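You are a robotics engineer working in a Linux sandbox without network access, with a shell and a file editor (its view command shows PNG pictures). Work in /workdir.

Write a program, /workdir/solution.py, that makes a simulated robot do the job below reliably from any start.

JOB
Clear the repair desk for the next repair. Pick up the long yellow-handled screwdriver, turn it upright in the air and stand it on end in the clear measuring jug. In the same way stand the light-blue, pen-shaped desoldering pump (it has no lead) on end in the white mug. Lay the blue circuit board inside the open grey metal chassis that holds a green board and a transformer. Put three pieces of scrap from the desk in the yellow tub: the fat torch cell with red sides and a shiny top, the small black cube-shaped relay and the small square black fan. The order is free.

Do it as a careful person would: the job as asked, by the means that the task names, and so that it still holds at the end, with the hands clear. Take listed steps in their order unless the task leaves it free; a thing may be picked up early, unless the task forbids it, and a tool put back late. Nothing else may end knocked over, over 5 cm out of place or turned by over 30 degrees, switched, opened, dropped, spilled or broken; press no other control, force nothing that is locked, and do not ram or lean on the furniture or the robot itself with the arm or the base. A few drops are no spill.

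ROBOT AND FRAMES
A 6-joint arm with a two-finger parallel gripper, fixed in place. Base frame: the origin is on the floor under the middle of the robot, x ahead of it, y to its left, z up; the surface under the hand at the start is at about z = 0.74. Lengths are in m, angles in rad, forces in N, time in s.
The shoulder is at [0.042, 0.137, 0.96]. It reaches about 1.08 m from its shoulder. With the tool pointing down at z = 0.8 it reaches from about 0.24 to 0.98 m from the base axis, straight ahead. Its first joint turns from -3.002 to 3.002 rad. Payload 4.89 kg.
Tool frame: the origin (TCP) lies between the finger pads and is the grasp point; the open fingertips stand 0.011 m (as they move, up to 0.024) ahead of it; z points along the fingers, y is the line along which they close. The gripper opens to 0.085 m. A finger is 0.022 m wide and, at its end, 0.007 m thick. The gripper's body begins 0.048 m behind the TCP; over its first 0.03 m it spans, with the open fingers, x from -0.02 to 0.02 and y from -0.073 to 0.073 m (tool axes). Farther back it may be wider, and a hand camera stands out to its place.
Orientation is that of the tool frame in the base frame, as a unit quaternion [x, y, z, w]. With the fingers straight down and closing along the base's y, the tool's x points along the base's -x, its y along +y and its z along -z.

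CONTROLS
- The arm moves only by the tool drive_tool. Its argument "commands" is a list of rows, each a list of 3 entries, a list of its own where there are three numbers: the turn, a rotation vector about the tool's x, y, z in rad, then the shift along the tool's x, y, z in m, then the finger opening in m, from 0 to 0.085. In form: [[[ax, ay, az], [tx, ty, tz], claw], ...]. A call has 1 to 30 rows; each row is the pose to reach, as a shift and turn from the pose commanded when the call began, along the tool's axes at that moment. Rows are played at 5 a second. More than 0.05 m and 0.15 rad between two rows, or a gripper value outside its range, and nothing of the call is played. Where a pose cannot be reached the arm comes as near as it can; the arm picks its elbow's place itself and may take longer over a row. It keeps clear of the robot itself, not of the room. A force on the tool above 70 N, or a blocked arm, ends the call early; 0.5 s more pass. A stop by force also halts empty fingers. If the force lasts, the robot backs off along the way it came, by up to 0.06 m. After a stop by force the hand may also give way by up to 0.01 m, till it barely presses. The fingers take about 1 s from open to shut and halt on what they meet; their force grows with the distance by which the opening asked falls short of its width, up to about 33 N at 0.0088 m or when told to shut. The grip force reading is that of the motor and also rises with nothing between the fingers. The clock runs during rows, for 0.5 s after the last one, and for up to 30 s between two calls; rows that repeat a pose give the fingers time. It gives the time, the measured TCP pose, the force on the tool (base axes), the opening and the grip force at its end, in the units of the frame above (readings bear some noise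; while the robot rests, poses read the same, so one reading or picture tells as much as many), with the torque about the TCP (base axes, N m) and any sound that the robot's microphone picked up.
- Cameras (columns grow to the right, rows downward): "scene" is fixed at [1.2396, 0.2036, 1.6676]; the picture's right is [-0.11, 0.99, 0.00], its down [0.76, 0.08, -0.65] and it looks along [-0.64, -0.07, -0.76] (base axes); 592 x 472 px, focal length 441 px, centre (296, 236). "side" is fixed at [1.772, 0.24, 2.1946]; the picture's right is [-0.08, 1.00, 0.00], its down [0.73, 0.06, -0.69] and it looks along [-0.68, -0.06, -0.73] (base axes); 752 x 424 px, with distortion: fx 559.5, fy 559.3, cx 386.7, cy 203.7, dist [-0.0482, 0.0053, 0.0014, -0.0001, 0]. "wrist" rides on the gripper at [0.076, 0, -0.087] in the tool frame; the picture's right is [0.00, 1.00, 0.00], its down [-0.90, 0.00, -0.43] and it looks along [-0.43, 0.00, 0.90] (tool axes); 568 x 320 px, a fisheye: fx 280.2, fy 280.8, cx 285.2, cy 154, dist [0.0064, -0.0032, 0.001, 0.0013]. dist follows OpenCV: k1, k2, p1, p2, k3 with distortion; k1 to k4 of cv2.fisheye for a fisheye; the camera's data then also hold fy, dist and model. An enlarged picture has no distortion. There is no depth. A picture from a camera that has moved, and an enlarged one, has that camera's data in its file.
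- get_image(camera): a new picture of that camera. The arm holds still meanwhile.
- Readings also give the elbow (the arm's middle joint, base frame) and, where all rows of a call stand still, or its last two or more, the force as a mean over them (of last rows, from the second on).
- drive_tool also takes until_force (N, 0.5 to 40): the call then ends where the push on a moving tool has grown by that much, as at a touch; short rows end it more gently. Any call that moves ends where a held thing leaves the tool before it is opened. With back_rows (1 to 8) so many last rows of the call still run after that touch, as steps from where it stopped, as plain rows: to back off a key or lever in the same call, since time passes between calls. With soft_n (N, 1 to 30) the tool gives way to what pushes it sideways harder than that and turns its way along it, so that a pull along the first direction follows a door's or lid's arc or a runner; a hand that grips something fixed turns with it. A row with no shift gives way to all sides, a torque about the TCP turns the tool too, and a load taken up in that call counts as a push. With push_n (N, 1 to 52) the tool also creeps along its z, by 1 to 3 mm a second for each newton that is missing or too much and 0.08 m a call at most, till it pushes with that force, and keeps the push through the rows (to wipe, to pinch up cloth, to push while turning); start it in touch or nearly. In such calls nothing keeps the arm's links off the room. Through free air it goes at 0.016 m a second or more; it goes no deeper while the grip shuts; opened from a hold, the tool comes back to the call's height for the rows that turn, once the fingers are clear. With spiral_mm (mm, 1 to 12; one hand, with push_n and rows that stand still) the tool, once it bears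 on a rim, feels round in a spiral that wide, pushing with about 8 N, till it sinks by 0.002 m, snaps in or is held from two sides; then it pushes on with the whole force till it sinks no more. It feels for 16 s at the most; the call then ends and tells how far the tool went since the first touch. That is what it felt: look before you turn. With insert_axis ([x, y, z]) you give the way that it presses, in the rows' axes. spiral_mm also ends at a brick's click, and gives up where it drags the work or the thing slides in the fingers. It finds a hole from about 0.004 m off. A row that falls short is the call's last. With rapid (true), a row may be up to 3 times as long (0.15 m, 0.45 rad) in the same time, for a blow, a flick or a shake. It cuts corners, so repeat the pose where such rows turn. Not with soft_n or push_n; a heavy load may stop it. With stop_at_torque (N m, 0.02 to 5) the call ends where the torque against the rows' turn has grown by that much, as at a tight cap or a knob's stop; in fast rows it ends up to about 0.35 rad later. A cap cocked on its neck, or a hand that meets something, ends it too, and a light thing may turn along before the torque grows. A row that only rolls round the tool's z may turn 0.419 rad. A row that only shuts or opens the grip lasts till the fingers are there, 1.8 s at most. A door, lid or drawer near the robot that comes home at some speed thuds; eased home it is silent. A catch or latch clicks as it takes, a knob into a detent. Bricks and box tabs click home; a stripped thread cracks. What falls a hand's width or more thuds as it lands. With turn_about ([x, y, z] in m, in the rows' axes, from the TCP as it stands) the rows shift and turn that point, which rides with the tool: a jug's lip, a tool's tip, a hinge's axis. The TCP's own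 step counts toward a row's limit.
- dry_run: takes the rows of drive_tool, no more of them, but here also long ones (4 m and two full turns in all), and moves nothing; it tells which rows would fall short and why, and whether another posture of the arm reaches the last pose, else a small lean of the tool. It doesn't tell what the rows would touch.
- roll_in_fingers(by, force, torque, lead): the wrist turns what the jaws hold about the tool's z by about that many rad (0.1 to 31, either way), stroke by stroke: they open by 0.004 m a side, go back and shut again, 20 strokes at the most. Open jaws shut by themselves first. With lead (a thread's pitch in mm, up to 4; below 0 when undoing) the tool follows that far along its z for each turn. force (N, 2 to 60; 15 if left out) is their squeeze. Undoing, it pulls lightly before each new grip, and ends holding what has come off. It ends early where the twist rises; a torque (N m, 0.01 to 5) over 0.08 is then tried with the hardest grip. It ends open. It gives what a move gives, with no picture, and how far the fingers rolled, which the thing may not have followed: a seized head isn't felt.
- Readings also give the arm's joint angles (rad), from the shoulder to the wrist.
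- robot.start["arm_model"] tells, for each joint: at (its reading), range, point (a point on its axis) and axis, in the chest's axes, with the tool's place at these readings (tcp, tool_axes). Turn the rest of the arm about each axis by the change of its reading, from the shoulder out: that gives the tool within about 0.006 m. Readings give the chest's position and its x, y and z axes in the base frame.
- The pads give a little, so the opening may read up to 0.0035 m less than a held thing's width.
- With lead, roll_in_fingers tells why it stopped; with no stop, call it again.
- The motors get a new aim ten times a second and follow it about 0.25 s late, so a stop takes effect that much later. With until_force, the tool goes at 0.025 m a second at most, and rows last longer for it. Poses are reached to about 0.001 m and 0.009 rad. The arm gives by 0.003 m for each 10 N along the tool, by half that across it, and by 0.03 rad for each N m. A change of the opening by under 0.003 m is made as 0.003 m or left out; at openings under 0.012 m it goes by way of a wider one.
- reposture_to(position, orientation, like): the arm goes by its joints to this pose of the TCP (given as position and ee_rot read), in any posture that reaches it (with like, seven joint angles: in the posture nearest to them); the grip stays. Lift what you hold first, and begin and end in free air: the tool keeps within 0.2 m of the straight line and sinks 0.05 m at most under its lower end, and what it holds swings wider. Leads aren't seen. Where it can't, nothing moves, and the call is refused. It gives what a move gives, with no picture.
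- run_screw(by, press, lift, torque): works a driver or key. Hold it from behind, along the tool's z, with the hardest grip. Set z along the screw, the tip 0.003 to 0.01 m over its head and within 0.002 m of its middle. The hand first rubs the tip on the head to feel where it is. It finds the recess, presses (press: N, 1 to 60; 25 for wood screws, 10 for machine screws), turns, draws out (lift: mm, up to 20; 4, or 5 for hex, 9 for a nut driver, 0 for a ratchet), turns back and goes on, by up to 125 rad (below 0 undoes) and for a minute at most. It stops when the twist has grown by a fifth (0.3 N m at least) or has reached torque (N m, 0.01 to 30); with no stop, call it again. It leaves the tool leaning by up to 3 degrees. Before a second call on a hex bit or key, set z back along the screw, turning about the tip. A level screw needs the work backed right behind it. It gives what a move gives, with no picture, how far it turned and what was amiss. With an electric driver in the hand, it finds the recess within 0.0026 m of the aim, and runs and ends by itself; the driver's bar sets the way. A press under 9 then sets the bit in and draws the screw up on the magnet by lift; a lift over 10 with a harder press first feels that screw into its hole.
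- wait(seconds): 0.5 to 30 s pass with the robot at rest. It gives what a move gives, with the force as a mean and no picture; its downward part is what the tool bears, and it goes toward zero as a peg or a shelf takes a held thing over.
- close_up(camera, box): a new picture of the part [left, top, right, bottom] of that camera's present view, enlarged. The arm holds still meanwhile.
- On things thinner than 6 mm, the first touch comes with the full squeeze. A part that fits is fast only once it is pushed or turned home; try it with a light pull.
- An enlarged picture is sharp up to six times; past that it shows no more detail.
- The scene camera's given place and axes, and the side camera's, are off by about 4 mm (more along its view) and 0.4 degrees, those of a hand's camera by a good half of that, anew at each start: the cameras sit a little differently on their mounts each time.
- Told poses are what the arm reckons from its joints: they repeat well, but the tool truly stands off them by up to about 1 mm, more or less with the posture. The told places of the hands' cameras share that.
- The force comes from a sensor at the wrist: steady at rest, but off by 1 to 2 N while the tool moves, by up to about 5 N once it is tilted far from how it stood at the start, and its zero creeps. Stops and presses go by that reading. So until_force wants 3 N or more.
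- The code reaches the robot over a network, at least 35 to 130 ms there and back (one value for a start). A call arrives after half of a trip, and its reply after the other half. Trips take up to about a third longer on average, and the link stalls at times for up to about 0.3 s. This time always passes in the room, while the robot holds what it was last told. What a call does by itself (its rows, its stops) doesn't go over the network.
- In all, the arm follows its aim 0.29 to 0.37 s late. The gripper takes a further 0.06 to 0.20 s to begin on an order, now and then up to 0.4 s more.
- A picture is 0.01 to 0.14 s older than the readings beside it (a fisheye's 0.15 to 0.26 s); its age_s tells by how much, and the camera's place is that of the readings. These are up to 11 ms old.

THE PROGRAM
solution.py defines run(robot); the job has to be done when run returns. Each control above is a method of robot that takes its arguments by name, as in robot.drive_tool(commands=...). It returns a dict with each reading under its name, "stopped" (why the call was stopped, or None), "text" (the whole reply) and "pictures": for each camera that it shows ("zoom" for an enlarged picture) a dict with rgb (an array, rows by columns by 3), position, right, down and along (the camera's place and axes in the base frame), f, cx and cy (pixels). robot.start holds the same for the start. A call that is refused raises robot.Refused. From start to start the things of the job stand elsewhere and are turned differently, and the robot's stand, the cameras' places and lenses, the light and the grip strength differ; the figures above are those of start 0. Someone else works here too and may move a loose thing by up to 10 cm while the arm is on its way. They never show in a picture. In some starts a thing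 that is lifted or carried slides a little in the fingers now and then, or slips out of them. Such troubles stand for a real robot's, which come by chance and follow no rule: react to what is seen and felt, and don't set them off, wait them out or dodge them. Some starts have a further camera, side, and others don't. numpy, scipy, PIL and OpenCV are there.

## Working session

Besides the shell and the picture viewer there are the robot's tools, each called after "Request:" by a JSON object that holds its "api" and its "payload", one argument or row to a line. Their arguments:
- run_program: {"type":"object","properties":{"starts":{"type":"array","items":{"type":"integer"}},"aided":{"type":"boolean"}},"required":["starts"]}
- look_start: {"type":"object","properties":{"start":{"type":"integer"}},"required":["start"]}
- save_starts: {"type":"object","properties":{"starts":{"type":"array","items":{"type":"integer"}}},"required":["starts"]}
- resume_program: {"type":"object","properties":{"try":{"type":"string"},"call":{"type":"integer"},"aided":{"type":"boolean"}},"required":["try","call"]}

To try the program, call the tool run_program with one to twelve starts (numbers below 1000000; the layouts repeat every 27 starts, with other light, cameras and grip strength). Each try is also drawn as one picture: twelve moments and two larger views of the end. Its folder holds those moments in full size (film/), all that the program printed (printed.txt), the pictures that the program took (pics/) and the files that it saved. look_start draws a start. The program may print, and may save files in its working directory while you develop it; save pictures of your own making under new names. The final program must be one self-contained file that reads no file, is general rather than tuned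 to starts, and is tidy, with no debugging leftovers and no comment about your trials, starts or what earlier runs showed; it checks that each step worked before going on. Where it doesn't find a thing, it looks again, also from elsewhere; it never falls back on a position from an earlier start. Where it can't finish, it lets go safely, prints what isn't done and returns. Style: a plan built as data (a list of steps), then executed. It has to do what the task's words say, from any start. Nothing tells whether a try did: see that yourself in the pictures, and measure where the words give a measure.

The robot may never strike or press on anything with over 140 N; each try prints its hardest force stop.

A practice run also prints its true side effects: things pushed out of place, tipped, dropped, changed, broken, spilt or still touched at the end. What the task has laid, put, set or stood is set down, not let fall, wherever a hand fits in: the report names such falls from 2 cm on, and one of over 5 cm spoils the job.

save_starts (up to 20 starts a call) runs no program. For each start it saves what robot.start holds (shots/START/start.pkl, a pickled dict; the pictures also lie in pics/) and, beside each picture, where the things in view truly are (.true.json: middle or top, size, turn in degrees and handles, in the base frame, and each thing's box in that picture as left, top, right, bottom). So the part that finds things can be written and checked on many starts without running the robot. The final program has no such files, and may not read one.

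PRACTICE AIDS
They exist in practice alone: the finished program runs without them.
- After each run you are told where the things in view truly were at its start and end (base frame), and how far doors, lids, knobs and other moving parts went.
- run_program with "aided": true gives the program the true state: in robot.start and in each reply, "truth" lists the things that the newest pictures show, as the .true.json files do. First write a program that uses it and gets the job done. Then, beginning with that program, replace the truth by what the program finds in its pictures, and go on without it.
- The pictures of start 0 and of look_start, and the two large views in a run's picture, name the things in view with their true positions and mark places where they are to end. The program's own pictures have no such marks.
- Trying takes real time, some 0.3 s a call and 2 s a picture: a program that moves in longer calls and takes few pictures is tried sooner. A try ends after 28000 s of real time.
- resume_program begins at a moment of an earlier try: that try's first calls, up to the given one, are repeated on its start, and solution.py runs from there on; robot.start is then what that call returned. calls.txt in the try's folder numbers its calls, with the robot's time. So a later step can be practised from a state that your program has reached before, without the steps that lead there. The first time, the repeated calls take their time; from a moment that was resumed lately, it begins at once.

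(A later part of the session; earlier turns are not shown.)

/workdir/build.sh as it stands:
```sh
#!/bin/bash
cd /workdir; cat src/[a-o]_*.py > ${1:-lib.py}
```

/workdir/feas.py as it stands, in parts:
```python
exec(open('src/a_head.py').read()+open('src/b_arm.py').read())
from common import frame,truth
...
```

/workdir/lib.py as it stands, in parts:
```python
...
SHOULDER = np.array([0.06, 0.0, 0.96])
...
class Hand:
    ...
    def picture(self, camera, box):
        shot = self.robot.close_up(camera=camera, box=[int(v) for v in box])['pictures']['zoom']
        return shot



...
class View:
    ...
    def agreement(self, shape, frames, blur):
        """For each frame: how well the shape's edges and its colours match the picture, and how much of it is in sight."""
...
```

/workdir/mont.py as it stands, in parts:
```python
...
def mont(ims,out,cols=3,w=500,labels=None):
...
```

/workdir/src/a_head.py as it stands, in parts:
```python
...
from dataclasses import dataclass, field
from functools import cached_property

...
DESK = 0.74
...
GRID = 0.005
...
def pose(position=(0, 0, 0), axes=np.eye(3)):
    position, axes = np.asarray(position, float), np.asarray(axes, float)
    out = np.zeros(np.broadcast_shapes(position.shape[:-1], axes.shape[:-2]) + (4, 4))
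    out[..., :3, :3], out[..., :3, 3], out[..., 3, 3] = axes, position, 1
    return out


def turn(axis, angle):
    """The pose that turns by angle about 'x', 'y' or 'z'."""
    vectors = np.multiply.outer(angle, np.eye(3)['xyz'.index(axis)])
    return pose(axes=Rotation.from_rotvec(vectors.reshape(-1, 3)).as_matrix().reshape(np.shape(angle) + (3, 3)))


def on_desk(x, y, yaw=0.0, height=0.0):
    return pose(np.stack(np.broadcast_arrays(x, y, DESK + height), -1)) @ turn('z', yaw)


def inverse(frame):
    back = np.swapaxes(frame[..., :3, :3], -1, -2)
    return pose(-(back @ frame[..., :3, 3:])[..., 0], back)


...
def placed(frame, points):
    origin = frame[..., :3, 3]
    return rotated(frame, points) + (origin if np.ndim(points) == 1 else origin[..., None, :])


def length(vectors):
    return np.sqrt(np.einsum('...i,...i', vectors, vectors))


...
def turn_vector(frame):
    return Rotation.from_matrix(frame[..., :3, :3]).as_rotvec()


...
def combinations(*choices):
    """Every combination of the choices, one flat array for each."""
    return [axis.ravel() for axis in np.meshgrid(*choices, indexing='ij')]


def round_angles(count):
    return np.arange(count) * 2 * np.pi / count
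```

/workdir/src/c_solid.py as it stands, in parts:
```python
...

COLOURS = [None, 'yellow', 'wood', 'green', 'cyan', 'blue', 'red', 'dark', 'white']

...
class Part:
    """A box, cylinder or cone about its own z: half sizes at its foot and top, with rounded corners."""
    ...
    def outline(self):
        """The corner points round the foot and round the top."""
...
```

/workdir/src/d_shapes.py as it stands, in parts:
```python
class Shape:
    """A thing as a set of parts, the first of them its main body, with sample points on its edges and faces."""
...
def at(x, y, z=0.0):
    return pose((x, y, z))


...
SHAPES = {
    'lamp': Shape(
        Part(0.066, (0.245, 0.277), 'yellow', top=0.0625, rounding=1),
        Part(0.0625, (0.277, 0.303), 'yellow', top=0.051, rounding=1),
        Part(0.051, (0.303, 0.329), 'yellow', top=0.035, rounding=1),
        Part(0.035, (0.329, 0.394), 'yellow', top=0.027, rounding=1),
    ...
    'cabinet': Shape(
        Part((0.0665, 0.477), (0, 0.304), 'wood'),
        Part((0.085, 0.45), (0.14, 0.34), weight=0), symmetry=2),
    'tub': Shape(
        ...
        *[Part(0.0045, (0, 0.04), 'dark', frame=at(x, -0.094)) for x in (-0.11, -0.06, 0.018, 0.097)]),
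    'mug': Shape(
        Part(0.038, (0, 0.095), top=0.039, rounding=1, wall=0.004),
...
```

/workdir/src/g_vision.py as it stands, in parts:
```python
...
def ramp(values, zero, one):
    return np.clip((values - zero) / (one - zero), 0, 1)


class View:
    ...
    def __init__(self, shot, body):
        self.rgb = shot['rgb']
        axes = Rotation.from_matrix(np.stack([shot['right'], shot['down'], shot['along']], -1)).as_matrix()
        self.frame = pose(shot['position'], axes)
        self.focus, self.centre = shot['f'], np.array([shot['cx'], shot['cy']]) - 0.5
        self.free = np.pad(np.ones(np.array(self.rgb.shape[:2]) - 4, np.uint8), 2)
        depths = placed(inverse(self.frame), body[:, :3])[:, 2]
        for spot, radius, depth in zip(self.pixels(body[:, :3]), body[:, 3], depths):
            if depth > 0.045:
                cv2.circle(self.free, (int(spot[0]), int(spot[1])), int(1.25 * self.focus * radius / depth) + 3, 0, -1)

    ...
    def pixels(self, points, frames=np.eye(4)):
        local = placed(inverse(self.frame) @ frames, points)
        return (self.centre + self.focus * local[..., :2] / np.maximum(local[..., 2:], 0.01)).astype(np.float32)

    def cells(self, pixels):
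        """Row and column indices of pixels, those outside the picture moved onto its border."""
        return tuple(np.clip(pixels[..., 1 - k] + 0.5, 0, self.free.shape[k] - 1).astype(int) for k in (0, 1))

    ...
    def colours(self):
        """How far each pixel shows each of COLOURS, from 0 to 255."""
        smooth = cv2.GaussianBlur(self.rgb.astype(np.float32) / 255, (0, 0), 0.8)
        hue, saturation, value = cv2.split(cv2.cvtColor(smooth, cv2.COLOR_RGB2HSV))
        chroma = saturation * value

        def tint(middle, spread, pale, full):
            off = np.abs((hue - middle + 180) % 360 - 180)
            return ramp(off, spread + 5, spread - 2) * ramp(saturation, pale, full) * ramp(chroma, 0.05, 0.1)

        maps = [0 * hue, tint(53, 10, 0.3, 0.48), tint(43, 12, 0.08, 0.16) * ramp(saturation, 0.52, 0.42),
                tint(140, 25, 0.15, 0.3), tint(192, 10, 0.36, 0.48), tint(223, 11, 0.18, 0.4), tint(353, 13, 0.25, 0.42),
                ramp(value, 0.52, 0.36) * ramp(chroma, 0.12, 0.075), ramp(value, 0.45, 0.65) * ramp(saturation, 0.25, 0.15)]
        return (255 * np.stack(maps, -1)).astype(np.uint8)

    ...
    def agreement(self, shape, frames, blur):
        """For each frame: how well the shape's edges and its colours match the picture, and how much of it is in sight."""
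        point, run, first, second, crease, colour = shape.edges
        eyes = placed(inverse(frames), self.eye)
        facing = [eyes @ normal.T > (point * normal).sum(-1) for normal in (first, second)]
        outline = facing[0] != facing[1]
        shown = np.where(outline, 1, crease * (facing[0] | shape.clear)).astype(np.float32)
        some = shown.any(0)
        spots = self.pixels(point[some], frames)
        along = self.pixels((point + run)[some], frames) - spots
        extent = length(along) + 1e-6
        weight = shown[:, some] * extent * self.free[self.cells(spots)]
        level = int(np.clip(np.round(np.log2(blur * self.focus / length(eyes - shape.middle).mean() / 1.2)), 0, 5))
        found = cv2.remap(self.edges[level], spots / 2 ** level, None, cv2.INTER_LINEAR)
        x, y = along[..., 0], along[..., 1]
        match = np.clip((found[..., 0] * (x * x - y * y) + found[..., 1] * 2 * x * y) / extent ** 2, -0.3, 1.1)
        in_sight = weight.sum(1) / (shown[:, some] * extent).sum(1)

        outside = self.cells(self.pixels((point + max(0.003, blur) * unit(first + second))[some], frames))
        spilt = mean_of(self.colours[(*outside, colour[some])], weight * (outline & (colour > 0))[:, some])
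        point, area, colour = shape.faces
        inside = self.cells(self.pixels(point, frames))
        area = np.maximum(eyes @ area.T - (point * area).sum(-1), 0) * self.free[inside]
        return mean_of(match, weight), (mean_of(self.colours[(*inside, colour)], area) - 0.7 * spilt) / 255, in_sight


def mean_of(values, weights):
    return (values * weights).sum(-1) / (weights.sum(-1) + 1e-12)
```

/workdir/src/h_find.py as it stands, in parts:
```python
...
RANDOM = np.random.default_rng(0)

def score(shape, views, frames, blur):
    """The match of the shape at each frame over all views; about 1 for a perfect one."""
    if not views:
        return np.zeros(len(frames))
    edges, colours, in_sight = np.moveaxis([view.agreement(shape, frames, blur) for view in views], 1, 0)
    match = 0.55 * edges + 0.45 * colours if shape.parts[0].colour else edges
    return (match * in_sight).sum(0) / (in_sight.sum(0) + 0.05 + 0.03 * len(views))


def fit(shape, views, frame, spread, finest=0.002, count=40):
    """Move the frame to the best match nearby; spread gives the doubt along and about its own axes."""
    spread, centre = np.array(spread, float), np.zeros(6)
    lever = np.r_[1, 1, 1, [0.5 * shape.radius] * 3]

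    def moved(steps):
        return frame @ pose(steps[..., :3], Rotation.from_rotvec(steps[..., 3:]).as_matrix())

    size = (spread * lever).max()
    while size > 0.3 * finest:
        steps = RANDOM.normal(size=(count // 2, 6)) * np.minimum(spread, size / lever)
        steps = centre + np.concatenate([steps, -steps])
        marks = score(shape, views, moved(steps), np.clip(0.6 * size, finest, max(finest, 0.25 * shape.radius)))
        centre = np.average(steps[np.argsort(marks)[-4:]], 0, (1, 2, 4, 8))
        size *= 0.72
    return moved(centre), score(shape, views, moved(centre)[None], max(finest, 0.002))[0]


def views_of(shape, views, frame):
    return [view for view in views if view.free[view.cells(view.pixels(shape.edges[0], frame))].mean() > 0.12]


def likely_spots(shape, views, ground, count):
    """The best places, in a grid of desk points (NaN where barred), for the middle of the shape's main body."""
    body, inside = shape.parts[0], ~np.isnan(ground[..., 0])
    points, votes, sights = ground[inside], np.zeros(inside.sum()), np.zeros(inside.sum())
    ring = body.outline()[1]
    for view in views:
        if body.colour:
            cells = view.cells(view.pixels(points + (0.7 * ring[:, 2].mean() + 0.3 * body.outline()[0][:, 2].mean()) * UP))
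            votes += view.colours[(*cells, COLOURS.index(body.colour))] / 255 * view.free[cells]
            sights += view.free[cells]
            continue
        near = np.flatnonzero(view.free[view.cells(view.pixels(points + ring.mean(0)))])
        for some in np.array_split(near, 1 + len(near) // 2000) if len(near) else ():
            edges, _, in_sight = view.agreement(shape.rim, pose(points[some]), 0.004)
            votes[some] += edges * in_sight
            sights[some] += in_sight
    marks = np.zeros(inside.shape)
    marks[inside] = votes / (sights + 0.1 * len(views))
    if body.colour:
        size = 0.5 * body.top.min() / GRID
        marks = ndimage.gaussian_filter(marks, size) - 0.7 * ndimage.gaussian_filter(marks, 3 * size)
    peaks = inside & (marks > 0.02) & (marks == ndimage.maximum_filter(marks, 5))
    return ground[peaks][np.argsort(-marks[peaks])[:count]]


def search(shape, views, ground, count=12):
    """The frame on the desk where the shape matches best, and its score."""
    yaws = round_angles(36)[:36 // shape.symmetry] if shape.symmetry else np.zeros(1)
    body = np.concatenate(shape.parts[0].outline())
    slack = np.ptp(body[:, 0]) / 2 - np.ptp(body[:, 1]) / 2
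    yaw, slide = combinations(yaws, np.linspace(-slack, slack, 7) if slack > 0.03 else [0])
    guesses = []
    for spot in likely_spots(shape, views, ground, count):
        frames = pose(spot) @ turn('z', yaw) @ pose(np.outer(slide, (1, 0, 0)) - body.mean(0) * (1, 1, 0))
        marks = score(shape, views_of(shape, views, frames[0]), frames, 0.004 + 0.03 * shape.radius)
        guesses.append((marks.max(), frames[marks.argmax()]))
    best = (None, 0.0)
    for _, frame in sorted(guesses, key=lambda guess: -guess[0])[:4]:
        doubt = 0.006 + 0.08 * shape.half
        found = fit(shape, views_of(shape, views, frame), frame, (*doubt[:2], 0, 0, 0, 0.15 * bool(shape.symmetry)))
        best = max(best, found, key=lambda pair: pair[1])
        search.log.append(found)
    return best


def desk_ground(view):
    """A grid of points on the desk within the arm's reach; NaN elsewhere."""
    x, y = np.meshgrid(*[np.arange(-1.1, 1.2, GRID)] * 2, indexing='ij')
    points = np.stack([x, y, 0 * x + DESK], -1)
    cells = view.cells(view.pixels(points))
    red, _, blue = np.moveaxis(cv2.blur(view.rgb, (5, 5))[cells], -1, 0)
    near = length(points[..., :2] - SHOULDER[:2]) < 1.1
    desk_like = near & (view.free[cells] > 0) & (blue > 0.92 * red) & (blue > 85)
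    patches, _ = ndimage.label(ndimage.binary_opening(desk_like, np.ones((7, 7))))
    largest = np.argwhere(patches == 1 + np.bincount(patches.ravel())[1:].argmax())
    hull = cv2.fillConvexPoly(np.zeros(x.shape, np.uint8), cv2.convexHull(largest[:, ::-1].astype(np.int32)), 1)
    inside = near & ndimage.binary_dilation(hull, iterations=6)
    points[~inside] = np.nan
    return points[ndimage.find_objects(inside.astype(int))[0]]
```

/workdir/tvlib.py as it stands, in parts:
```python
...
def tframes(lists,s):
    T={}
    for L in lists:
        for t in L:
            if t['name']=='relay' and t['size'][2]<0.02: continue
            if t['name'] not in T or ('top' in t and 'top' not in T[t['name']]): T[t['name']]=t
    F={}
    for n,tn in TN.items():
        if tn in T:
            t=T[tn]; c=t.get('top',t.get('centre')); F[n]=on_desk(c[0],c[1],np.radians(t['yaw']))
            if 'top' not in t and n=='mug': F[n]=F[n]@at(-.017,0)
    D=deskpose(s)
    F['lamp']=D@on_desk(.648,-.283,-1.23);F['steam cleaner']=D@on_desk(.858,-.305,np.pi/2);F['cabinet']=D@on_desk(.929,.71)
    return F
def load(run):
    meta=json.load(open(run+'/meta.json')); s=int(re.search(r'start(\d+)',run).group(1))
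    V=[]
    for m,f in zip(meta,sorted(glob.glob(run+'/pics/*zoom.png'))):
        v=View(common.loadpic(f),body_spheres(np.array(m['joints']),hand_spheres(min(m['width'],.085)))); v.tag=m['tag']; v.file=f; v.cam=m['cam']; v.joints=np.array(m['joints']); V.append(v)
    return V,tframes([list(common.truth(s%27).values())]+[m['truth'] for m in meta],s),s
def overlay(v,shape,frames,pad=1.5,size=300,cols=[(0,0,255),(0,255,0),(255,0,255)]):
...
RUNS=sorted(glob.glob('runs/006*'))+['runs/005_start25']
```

View /workdir/v/a.png

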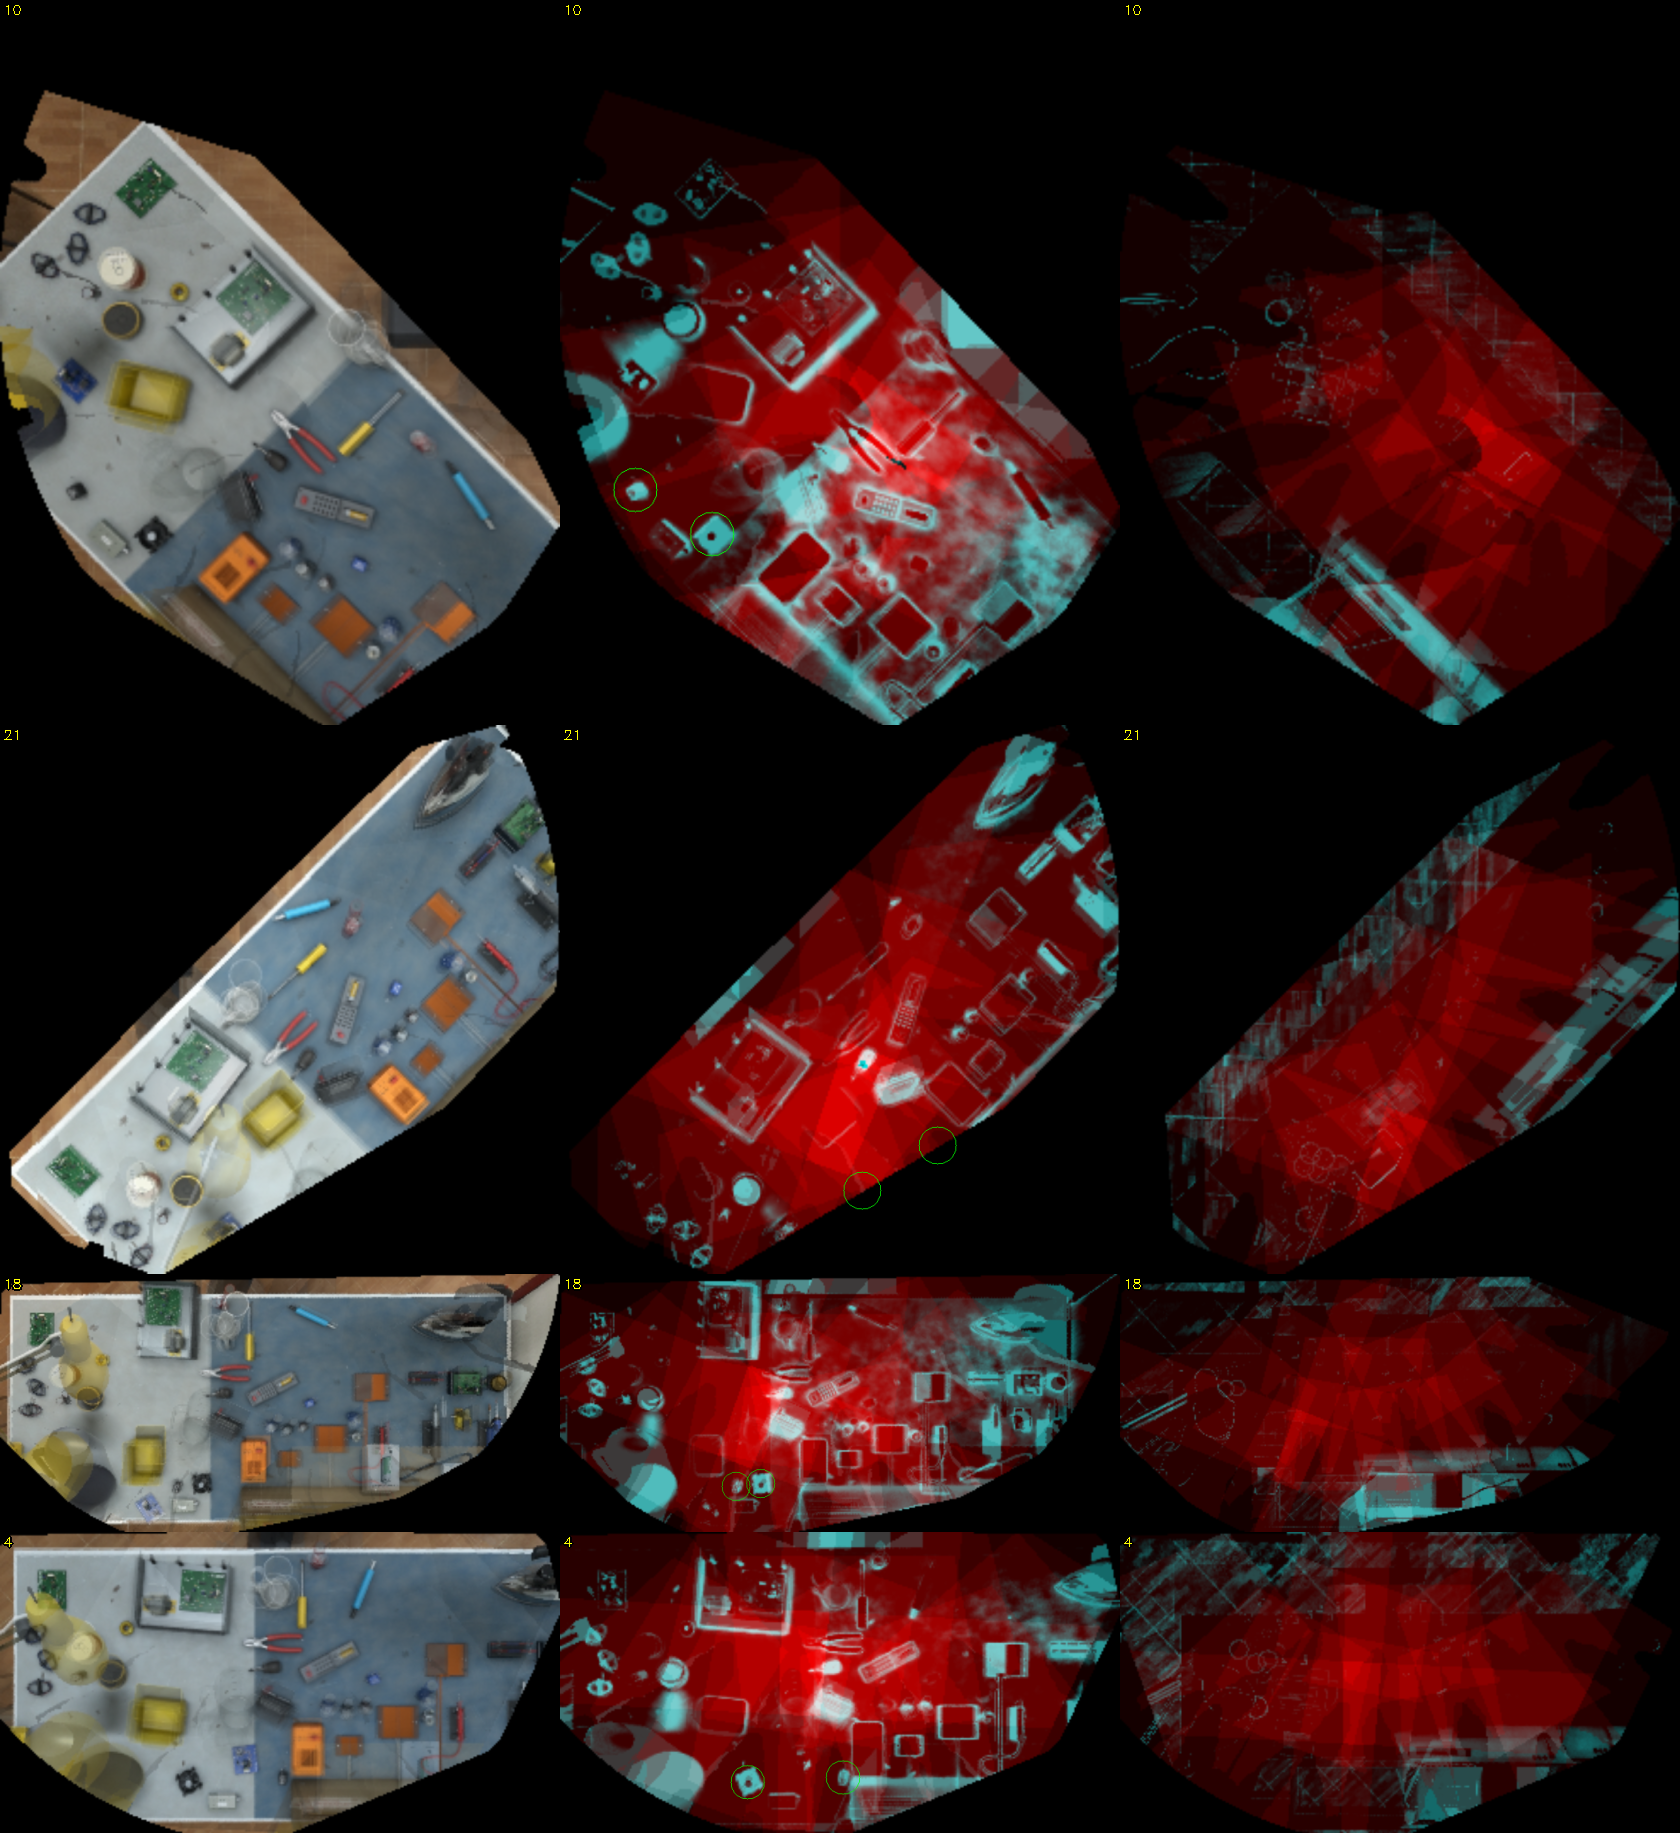

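```bash
cd /workdir && python3 - <<'E'
s=open('src/c_solid.py').read()
s=s.replace("'red', 'dark', 'white']","'red', 'slate', 'black', 'white']")
open('src/c_solid.py','w').write(s)
s=open('src/d_shapes.py').read()
a=s.index("    'mug': Shape(")
s=s[:a].replace("'dark'","'slate'")+s[a:].replace("'dark'","'black'")
s=s.replace("""        Part((0.0665, 0.477), (0, 0.304), 'wood'),
        Part((0.085, 0.45), (0.14, 0.34), weight=0), symmetry=2),""","""        Part((0.15, 0.0665), (0, 0.304), 'wood'),
        Part((0.327, 0.0665), (0, 0.304), 'wood', frame=at(0.477, 0), weight=0.25),
        Part((0.45, 0.085), (0.14, 0.34), frame=at(0.327, 0), weight=0)),""")
open('src/d_shapes.py','w').write(s)
s=open('tvlib.py').read()
s=s.replace("on_desk(.929,.71)","on_desk(.929,.383,np.pi/2)")
open('tvlib.py','w').write(s)
s=open('src/g_vision.py').read()
s=s.replace("""ramp(value, 0.52, 0.36) * ramp(chroma, 0.12, 0.075), ramp(value, 0.45""","""grey * ramp(value, 0.58, 0.4), grey * (0.3 * ramp(value, 0.55, 0.4) + 0.7 * ramp(value, 0.38, 0.24)),
                ramp(value, 0.45""")
s=s.replace("        chroma = saturation * value\n","        chroma = saturation * value\n        grey = ramp(chroma, 0.12, 0.07)\n")
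s=s.replace("self.free = np.pad(","self.free = self.beside_robot = np.pad(")
s=s.replace('''    def cells(self''','''    def mask(self, where):
        """Leave out the parts of the picture that these things cover."""
        self.free = self.beside_robot.copy()
        for name, frame in where.items():
            for part in SHAPES[name].parts if not SHAPES[name].clear else ():
                corners = np.concatenate(part.outline())
                ahead = placed(inverse(self.frame) @ frame, corners)[:, 2] > 0.03
                if part.weight and ahead.sum() > 2:
                    cv2.fillConvexPoly(self.free, cv2.convexHull(self.pixels(corners[ahead], frame).astype(np.int32)), 0)
        return self

    def cells(self''')
open('src/g_vision.py','w').write(s)

s=open('src/h_find.py').read()
a=s.index("def fit("); b=s.index("def views_of")
s=s[:a]+'''def climb(judge, frame, spread, radius, finest, count=40):
    """Move the frame to where judge(frames, blur) is highest; spread gives the doubt along and about its own axes."""
    spread, centre, lever = np.array(spread, float), np.zeros(6), np.r_[1, 1, 1, [0.5 * radius] * 3]

    def moved(steps):
        return frame @ pose(steps[..., :3], Rotation.from_rotvec(steps[..., 3:]).as_matrix())

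    size = (spread * lever).max()
    while size > 0.3 * finest:
        steps = RANDOM.normal(size=(count // 2, 6)) * np.minimum(spread, size / lever)
        steps = centre + np.concatenate([steps, -steps])
        marks = judge(moved(steps), max(finest, min(0.6 * size, 0.2 * radius)))
        centre = np.average(steps[np.argsort(marks)[-4:]], 0, (1, 2, 4, 8))
        size *= 0.72
    return moved(centre), judge(moved(centre)[None], max(finest, 0.002))[0]


def fit(shape, views, frame, doubt, finest=0.002):
    """The best frame on the desk near this one, however it is turned, and its score."""
    judge = partial(score, shape, views_of(shape, views, frame))
    found = climb(judge, frame, (doubt, doubt, 0, 0, 0, 0.15 * bool(shape.symmetry)), shape.radius, finest)
    if not shape.symmetry:
        return found
    turned = found[0] @ turn('z', round_angles(72)[4:72 // shape.symmetry - 3])
    other = turned[judge(turned, 0.003).argmax()]
    return max(found, climb(judge, other, (0.008, 0.008, 0, 0, 0, 0.1), shape.radius, finest), key=itemgetter(1))


'''+s[b:]
a=s.index("def search("); b=s.index("def desk_ground")
s=s[:a]+'''def search(shape, views, ground):
    """The frames on the desk where the shape matches best, with their scores, the best first."""
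    yaws = round_angles(36)[:36 // shape.symmetry] if shape.symmetry else np.zeros(1)
    body = np.concatenate(shape.parts[0].outline())
    slack = (np.ptp(body[:, 0]) - np.ptp(body[:, 1])) / 2
    yaw, slide = combinations(yaws, np.linspace(-slack, slack, 5) if slack > 0.03 else [0])
    guesses = []
    for spot in likely_spots(shape, views, ground, 60 if shape.radius < 0.05 else 12):
        frames = pose(spot) @ turn('z', yaw) @ pose(np.outer(slide, (1, 0, 0)) - body.mean(0) * (1, 1, 0))
        marks = score(shape, views_of(shape, views, frames[0]), frames, 0.003 + 0.03 * shape.radius)
        guesses.append((frames[marks.argmax()], marks.max()))
    guesses = sorted(guesses, key=itemgetter(1), reverse=True)[:5]
    found = [fit(shape, views, frame, 0.005 + 0.1 * shape.radius) for frame, mark in guesses if mark > 0.5 * guesses[0][1]]
    return sorted(found, key=itemgetter(1), reverse=True)


def desk_ground(views):
    """A grid of points on the desk within the arm's reach; NaN elsewhere."""
    x, y = np.meshgrid(*[np.arange(-1.1, 1.2, GRID)] * 2, indexing='ij')
    points, votes = np.stack([x, y, 0 * x + DESK], -1), np.zeros(x.shape)
    for view in views:
        cells = view.cells(view.pixels(points))
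        red, _, blue = np.moveaxis(cv2.blur(view.rgb, (5, 5))[cells], -1, 0)
        votes += view.free[cells] * np.where(blue > 0.92 * red, blue > 85, -0.5)
    near = length(points[..., :2] - SHOULDER[:2]) < 1.12
    plain = ndimage.binary_opening(near & (votes > 0), np.ones((7, 7)))
    patches = ndimage.label(ndimage.binary_dilation(plain, iterations=8))[0] * plain
    largest = np.argwhere(patches == 1 + np.bincount(patches.ravel())[1:].argmax())
    hull = cv2.fillConvexPoly(np.zeros(x.shape, np.uint8), cv2.convexHull(largest[:, ::-1].astype(np.int32)), 1)
    inside = near & ndimage.binary_dilation(hull, iterations=6)
    points[~inside] = np.nan
    return points[ndimage.find_objects(inside.astype(int))[0]]


def align(views, where):
    """The small motion of a camera that makes its views agree with where the things are."""
    middle = pose(np.mean([frame[:3, 3] for frame in where.values()], 0))

    def judge(frames, blur):
        return sum(score(SHAPES[name], views, frames @ inverse(middle) @ frame, blur) for name, frame in where.items())

    return middle @ inverse(climb(judge, middle, (0.008, 0.008, 0.002, 0, 0, 0.004), 0.6, 0.002)[0])
'''
open('src/h_find.py','w').write(s)
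s=open('src/a_head.py').read()
s=s.replace("from functools import cached_property","from functools import cached_property, partial\nfrom operator import itemgetter")
open('src/a_head.py','w').write(s)
E
./build.sh; cat > tv.py <<'E'
from tvlib import *
runs=[r for r in RUNS if len(sys.argv)<2 or r.split('start')[1] in sys.argv[1].split(',')]
for run in runs:
    V,F,s=load(run); V=[v for v in V if v.tag in('survey','tile')]; W=[v for v in V if v.cam=='wrist']; S=[v for v in V if v.cam=='scene']
    G=desk_ground(V); where={}
    out=[]; t0=time.time()
    for n in ['tub','chassis','mug','screwdriver','pump','align','lamp','steam cleaner','cabinet','jug','board','cell','fan','relay']:
        if n=='align':
            C=align([v.mask({}) for v in S],where); out.append('al %s'%((placed(C,where['tub'][:3,3])-where['tub'][:3,3])*1e3).round())
            for v in S: v.frame=C@v.frame
            W=V; continue
        sh=SHAPES[n]; R=search(sh,[v.mask(where) for v in W],G)
        if not R: out.append(n[:4]+' NONE'); continue
        f,sc=R[0]; where[n]=f
        d=inverse(F[n])@f; per=360/sh.symmetry if sh.symmetry else 1e-9; a=(np.degrees(turn_vector(d)[2])+per/2)%per-per/2
        other=max([x[1] for x in R if length(x[0][:3,3]-F[n][:3,3])>0.04]+[0])
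        e=length(d[:3,3])*1e3; bad=e>12 or abs(a)>10
        out.append('%s%s %.0f/%.0f %.2f|%.2f'%('**(%.2f)'%fit(sh,W,F[n],0.003)[1] if bad else '',n[:4],e,a,sc,other))
    print(s,'%.0fs'%(time.time()-t0),'; '.join(out))
E
python3 tv.py
```

```text
1 12s tub 4/-0 0.76|0.00; chas 4/0 0.49|0.23; **(0.56)mug 3/111 0.57|0.32; scre 4/-0 0.77|0.00; pump 5/-1 0.67|0.00; al [-7.  1.  1.]; lamp 2/0 0.73|0.00; stea 5/-3 0.65|0.24; **(0.50)cabi 1188/-152 0.37|0.37; jug 5/-0 0.39|0.19; boar 3/0 0.69|0.00; cell 3/-0 0.59|0.36; **(0.41)fan 890/-30 0.24|0.24; **(0.63)rela 1194/47 0.59|0.59
10 10s tub 2/-0 0.73|0.00; chas 4/0 0.51|0.00; **(0.55)mug 3/17 0.53|0.23; scre 2/0 0.83|0.00; pump 2/0 0.77|0.00; al [-2. -2.  2.]; lamp 4/0 0.77|0.25; stea 6/-1 0.51|0.29; **(0.44)cabi 12/0 0.43|0.30; jug 1/1 0.36|0.28; boar 4/0 0.77|0.29; cell 3/-0 0.60|0.19; **(0.45)fan 1033/1 0.28|0.28; rela 5/-2 0.63|0.62
18 13s tub 2/1 0.70|0.27; chas 6/-0 0.56|0.00; **(0.54)mug 6/168 0.55|0.31; scre 5/1 0.66|0.45; pump 5/0 0.79|0.28; al [  7. -11.  -3.]; lamp 6/0 0.69|0.00; stea 8/-0 0.54|0.00; cabi 7/-0 0.39|0.30; jug 6/-1 0.35|0.00; boar 3/0 0.58|0.33; cell 5/-0 0.55|0.46; fan 3/1 0.43|0.24; **(0.43)rela 504/41 0.43|0.43
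20 12s tub 4/-0 0.64|0.00; chas 6/0 0.45|0.00; mug 3/0 0.58|0.25; scre 1/1 0.76|0.47; pump 3/-0 0.76|0.00; al [-3.  4. -7.]; lamp 4/0 0.64|0.00; **(0.54)stea 31/-37 0.38|0.21; cabi 6/-0 0.50|0.27; jug 2/-2 0.31|0.00; boar 4/-1 0.65|0.28; cell 3/-0 0.55|0.42; fan 2/-0 0.44|0.25; **(0.60)rela 653/54 0.49|0.49
21 12s tub 3/-0 0.62|0.34; chas 2/-0 0.54|0.18; **(0.56)mug 2/-67 0.55|0.22; scre 4/1 0.74|0.51; pump 3/1 0.74|0.28; al [ 2.  7. -2.]; lamp 5/0 0.65|0.00; stea 4/2 0.63|0.00; cabi 5/0 0.49|0.00; jug 0/1 0.36|0.00; boar 3/-0 0.61|0.28; cell 2/-0 0.65|0.57; fan 2/0 0.46|0.26; **(0.52)rela 869/5 0.41|0.41
23 12s tub 2/0 0.65|0.27; chas 1/0 0.58|0.00; mug 2/-0 0.58|0.26; scre 1/0 0.82|0.31; pump 2/-0 0.72|0.00; al [ 1. -2.  5.]; lamp 2/0 0.77|0.00; **(0.69)stea 11/-18 0.61|0.33; cabi 7/-1 0.46|0.31; jug 1/1 0.40|0.00; boar 1/1 0.77|0.00; cell 0/-0 0.65|0.25; fan 0/-1 0.46|0.27; **(0.51)rela 646/-30 0.51|0.51
4 11s tub 1/1 0.73|0.00; chas 2/0 0.44|0.17; mug 1/-2 0.51|0.38; scre 1/-1 0.75|0.40; pump 3/-0 0.65|0.24; al [9. 1. 6.]; lamp 3/0 0.71|0.00; stea 6/-0 0.59|0.00; cabi 11/-0 0.38|0.19; jug 1/1 0.36|0.00; boar 2/0 0.55|0.25; cell 3/0 0.52|0.14; **(0.45)fan 407/-33 0.22|0.22; **(0.46)rela 903/-76 0.48|0.48
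6 12s tub 5/-0 0.64|0.25; chas 4/-0 0.47|0.00; **(0.56)mug 3/65 0.55|0.38; scre 5/-1 0.70|0.39; pump 3/-0 0.74|0.00; al [ 1. -2.  0.]; lamp 2/0 0.68|0.00; stea 1/1 0.52|0.29; **(0.45)cabi 1324/-142 0.30|0.30; jug 3/-1 0.33|0.00; boar 5/0 0.67|0.23; cell 2/0 0.67|0.22; **(0.43)fan 400/38 0.20|0.20; **(0.51)rela 1093/16 0.57|0.57
25 8s tub 2/1 0.70|0.00; chas 2/0 0.63|0.00; mug 1/2 0.63|0.25; scre 3/-0 0.77|0.42; pump 1/-0 0.79|0.00; al [ 1. -1. -9.]; lamp 4/0 0.68|0.00; **(0.64)stea 25/-75 0.42|0.33; cabi 3/-0 0.50|0.32; jug 1/4 0.48|0.00; boar 1/0 0.78|0.26; cell 1/0 0.64|0.00; fan 1/-0 0.52|0.22; **(0.60)rela 511/30 0.55|0.55
```

```bash
cd /workdir && python3 - <<'E'
s=open('tv.py').read()
s=s.replace("for run in runs:","ims=[];lab=[];SHOW=sys.argv[2].split(',') if len(sys.argv)>2 else []\nfor run in runs:")
s=s.replace("if len(sys.argv)<2 or","if len(sys.argv)<2 or sys.argv[1]=='all' or")
s=s.replace("        e=length(","""        if n in SHOW:
            for ff,m in [fit(sh,W,F[n],0.003)]+[x for x in R if length(x[0][:3,3]-F[n][:3,3])>0.04][:1]:
                vs=sorted(views_of(sh,W,ff),key=lambda v:-v.agreement(sh,ff[None],.002)[2][0].round(1))
                for v in (vs[0],vs[len(vs)//2]): ims.append(overlay(v,sh,[ff],2)); lab.append('%d %.2f n%d '%(s,m,len(vs))+'%.2f %.2f'%tuple(x[0] for x in v.agreement(sh,ff[None],.002)[:2]))
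        e=length(""")
s+="if ims: mont(ims,'v/a.png',8,240,lab)\n"
open('tv.py','w').write(s)
E
python3 tv.py all relay >/dev/null
```

```text
(no output)
```

View /workdir/v/a.png

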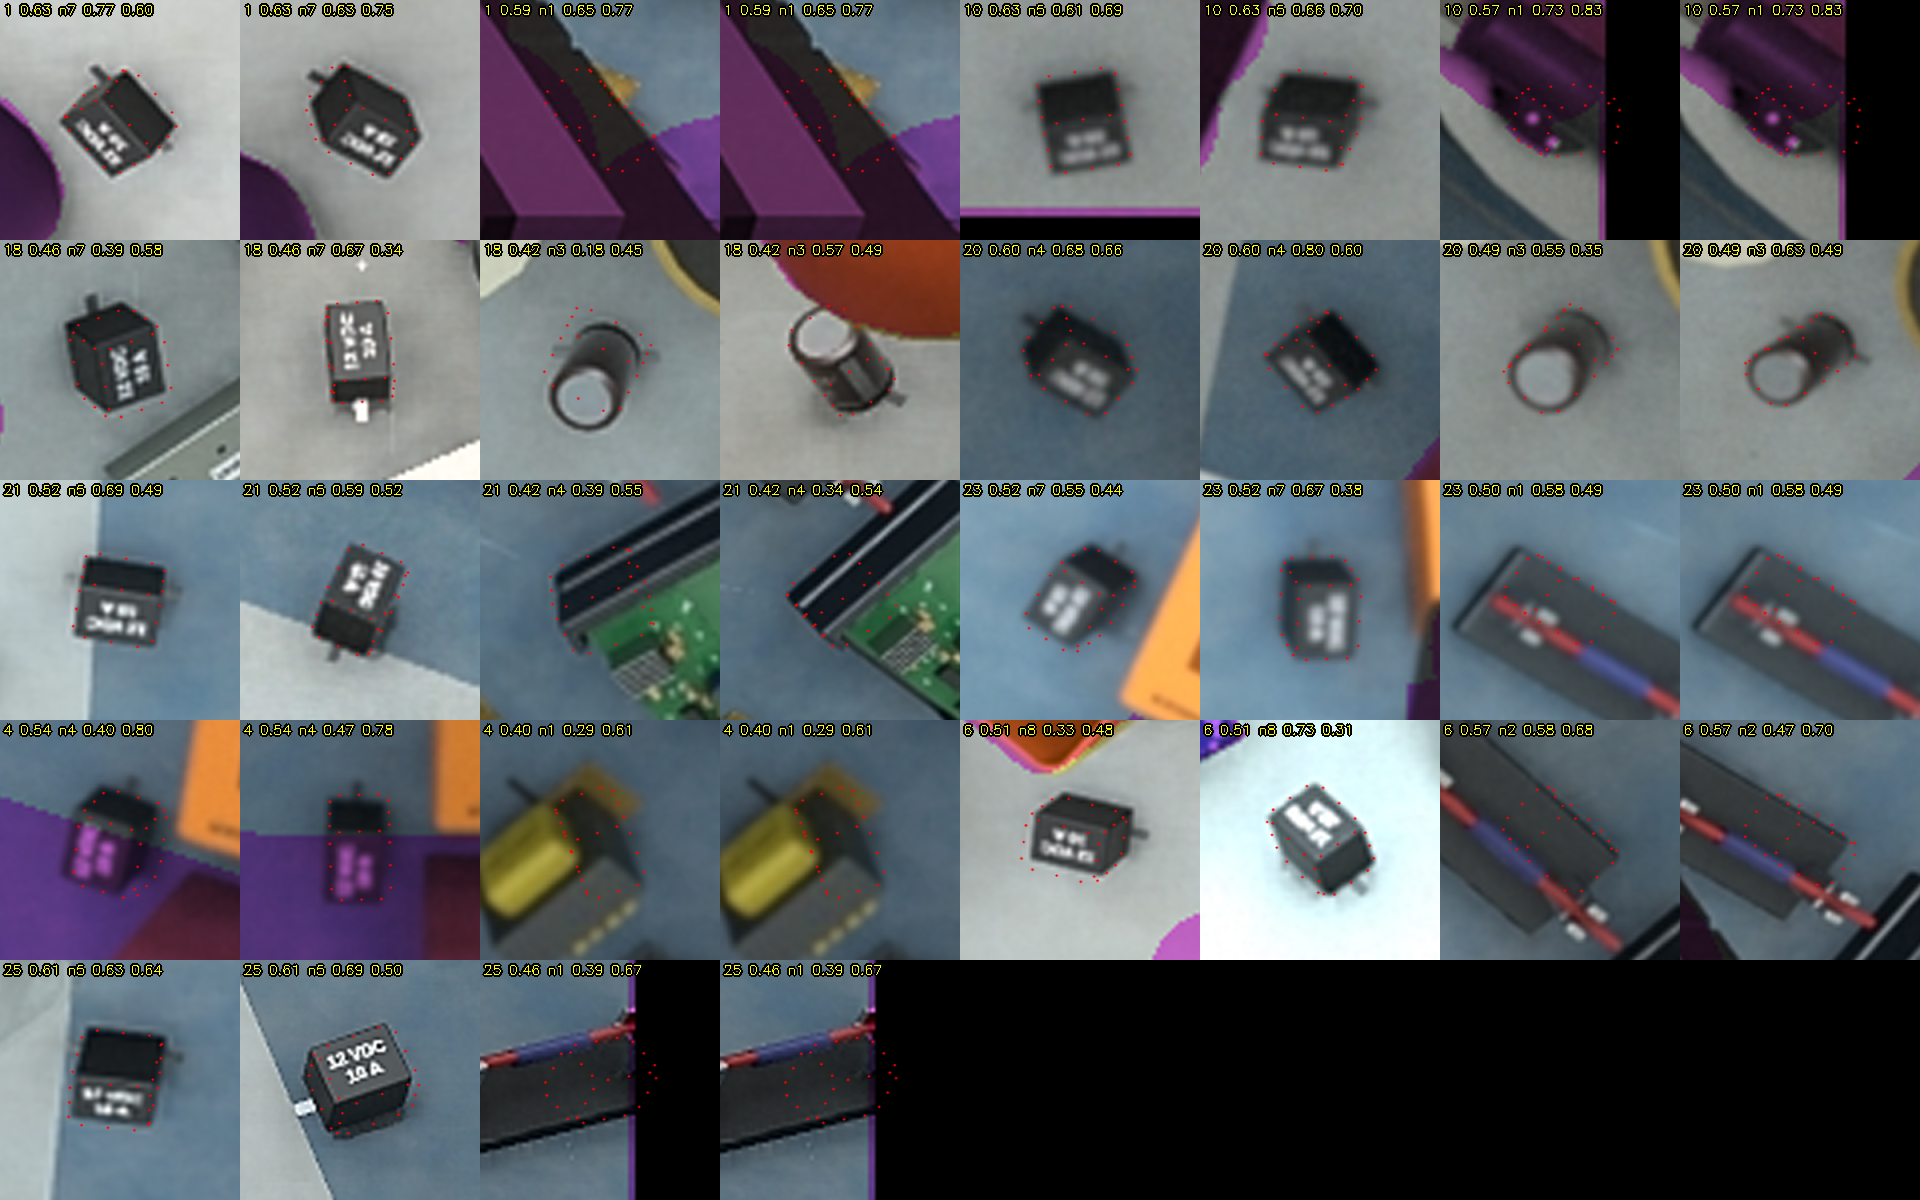

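```bash
cd /workdir && python3 - <<'E'
s=open('src/h_find.py').read()
a=s.index("def score("); b=s.index("def climb")
s=s[:a]+'''def score(shape, views, frames, blur):
    """The match of the shape at each of some frames that lie close together, over all views; 1 would be perfect."""
    total, sights = np.zeros(len(frames)), 0.08 * len(views)
    for view in views:
        if view.free[view.cells(view.pixels(shape.edges[0], frames[:4]))].any():
            edges, colours, in_sight = view.agreement(shape, frames, blur)
            total += in_sight * (0.55 * edges + 0.45 * colours if shape.parts[0].colour else edges)
            sights += in_sight
    return total / sights


'''+s[b:]
s=s.replace("partial(score, shape, views_of(shape, views, frame))","partial(score, shape, views)")
a=s.index("def views_of"); b=s.index("def likely_spots")
vo=s[a:b]; s=s[:a]+s[b:]
open('tvlib.py','a').write(vo)
a=s.index("    yaws = round_angles(36)"); b=s.index("def desk_ground")
s=s[:a]+'''    body, steps = np.concatenate(shape.parts[0].outline()), np.linspace(-0.3, 0.3, 5) if shape.parts[0].colour else [0]
    x, y, yaw = combinations(steps, steps, round_angles(24)[:24 // shape.symmetry] if shape.symmetry else [0])
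    offsets = turn('z', yaw) @ pose(np.c_[x, y, 0 * x] * np.ptp(body, axis=0) - body.mean(0) * (1, 1, 0))
    guesses = []
    for spot in likely_spots(shape, views, ground, 40 if shape.radius < 0.05 else 8):
        marks = score(shape, views, pose(spot) @ offsets, 0.002 + 0.04 * shape.radius)
        guesses.append((pose(spot) @ offsets[marks.argmax()], marks.max()))
    guesses = sorted(guesses, key=itemgetter(1), reverse=True)[:5]
    found = [fit(shape, views, frame, 0.003 + 0.08 * shape.radius) for frame, mark in guesses if mark > 0.5 * guesses[0][1]]
    return sorted(found, key=itemgetter(1), reverse=True)


'''+s[b:]
s=s.replace("size = 0.5 * body.top.min() / GRID","size = 0.6 * body.top.min() / GRID").replace("(marks > 0.02) &","(marks > 0.25 * marks.max()) &")
open('src/h_find.py','w').write(s)
s=open('src/g_vision.py').read()
s=s.replace("int(1.25 * self.focus * radius / depth) + 3","int(1.2 * self.focus * (radius + 0.003) / depth)")
s=s.replace('''        local = placed(inverse(self.frame) @ frames, points)
        return (self.centre + self.focus * local[..., :2] / np.maximum(local[..., 2:], 0.01)).astype(np.float32)
''','''        """Where points, given in these frames, lie in the picture."""
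        lens = (self.lens @ (inverse(self.frame) @ frames)[..., :3, :]).astype(np.float32)
        spots = np.asarray(points, np.float32) @ np.swapaxes(lens[..., :3], -1, -2) + lens[..., None, :, 3]
        return np.where(spots[..., 2:] > 0.02, spots[..., :2] / np.maximum(spots[..., 2:], 0.02), np.float32(-1))
''')
s=s.replace("        self.focus, self.centre = shot['f'], np.array([shot['cx'], shot['cy']]) - 0.5\n","        self.focus = shot['f']\n        self.lens = np.array([[self.focus, 0, shot['cx'] - 0.5], [0, self.focus, shot['cy'] - 0.5], [0, 0, 1]])\n")
s=s.replace("in_sight = weight.sum(1) / (shown[:, some] * extent).sum(1)","in_sight = mean_of(weight > 0, shown[:, some] * length(run[some]))")
open('src/g_vision.py','w').write(s)
E
./build.sh; python3 tv.py all mug
```

```text
1 22s tub 4/-1 0.71|0.00; chas 4/0 0.46|0.00; **(0.49)mug 4/111 0.49|0.22; scre 4/0 0.69|0.00; pump 4/-2 0.59|0.00; al [-6.  1.  2.]; lamp 2/0 0.54|0.00; stea 4/-2 0.52|0.00; cabi 5/0 0.37|0.26; jug 5/-0 0.35|0.00; boar 3/0 0.60|0.00; cell 4/-0 0.55|0.00; fan 3/0 0.37|0.20; rela 3/0 0.57|0.35
10 18s tub 2/-0 0.66|0.00; chas 4/0 0.46|0.00; **(0.49)mug 3/17 0.47|0.00; scre 3/0 0.76|0.00; pump 2/0 0.68|0.00; al [-2. -2.  3.]; lamp 4/0 0.38|0.17; **(0.29)stea 597/-11 0.16|0.16; **(0.35)cabi 12/-0 0.35|0.21; jug 0/2 0.31|0.14; boar 4/0 0.60|0.24; cell 3/-0 0.53|0.00; fan 3/0 0.34|0.20; rela 5/-2 0.52|0.34
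18 21s tub 2/1 0.61|0.00; chas 6/-0 0.46|0.00; mug 6/1 0.48|0.25; scre 5/1 0.59|0.00; pump 5/0 0.70|0.00; al [  6. -11.  -5.]; lamp 6/0 0.53|0.00; stea 7/1 0.38|0.00; cabi 6/-0 0.31|0.20; jug 5/2 0.33|0.00; boar 3/1 0.50|0.25; cell 5/-0 0.42|0.00; fan 3/0 0.37|0.20; rela 3/-0 0.40|0.34
20 18s tub 4/-0 0.57|0.00; chas 6/0 0.40|0.00; mug 3/-0 0.51|0.20; scre 1/1 0.70|0.00; pump 3/0 0.66|0.00; al [-4.  4. -7.]; lamp 4/0 0.48|0.00; **(0.34)stea 32/-36 0.26|0.19; cabi 4/-0 0.37|0.18; jug 2/-2 0.28|0.00; boar 4/1 0.51|0.26; cell 3/-0 0.51|0.27; fan 2/-0 0.37|0.20; rela 3/-1 0.48|0.34
21 18s tub 3/-0 0.58|0.00; chas 2/-0 0.48|0.14; **(0.50)mug 2/-66 0.49|0.19; scre 4/1 0.65|0.22; pump 3/0 0.65|0.00; al [ 2.  7. -1.]; lamp 5/0 0.53|0.00; stea 4/0 0.46|0.22; cabi 6/-0 0.38|0.22; jug 0/1 0.32|0.00; boar 3/-1 0.48|0.24; cell 2/-0 0.58|0.00; fan 2/0 0.37|0.18; rela 1/-0 0.44|0.34
23 17s tub 2/0 0.61|0.23; chas 1/1 0.52|0.00; mug 2/0 0.51|0.23; scre 1/0 0.72|0.27; pump 2/-0 0.62|0.00; al [ 4. -2.  7.]; lamp 3/0 0.59|0.00; stea 5/-2 0.49|0.16; **(0.33)cabi 107/-82 0.24|0.24; jug 1/1 0.37|0.00; boar 1/1 0.67|0.00; cell 1/-0 0.59|0.00; fan 0/-0 0.39|0.18; rela 1/-1 0.46|0.34
4 15s tub 1/1 0.66|0.00; chas 3/0 0.40|0.00; mug 1/-2 0.45|0.18; scre 1/-0 0.67|0.00; pump 3/-0 0.57|0.00; al [8. 0. 5.]; lamp 3/0 0.54|0.00; stea 6/-1 0.42|0.25; cabi 11/-1 0.28|0.00; jug 1/1 0.33|0.00; boar 2/0 0.48|0.21; cell 3/0 0.43|0.00; fan 1/-0 0.37|0.20; rela 1/-2 0.37|0.35
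6 16s tub 5/-0 0.59|0.00; chas 4/-0 0.43|0.00; **(0.50)mug 3/52 0.50|0.18; scre 4/-1 0.65|0.00; pump 3/-0 0.59|0.00; al [ 2. -2.  1.]; lamp 3/0 0.51|0.00; stea 1/2 0.41|0.20; **(0.34)cabi 1096/-90 0.18|0.18; jug 3/-1 0.30|0.00; boar 4/0 0.60|0.00; cell 2/0 0.58|0.00; fan 4/-0 0.35|0.18; rela 3/1 0.46|0.38
25 11s tub 3/1 0.63|0.31; chas 2/0 0.56|0.00; mug 1/2 0.57|0.21; scre 2/0 0.68|0.25; pump 1/-0 0.68|0.00; al [ 0. -1. -9.]; lamp 4/0 0.55|0.00; stea 3/-6 0.42|0.29; cabi 4/0 0.41|0.21; jug 1/1 0.44|0.00; boar 1/-0 0.72|0.23; cell 1/0 0.54|0.00; fan 2/-0 0.47|0.18; rela 1/2 0.55|0.37
```

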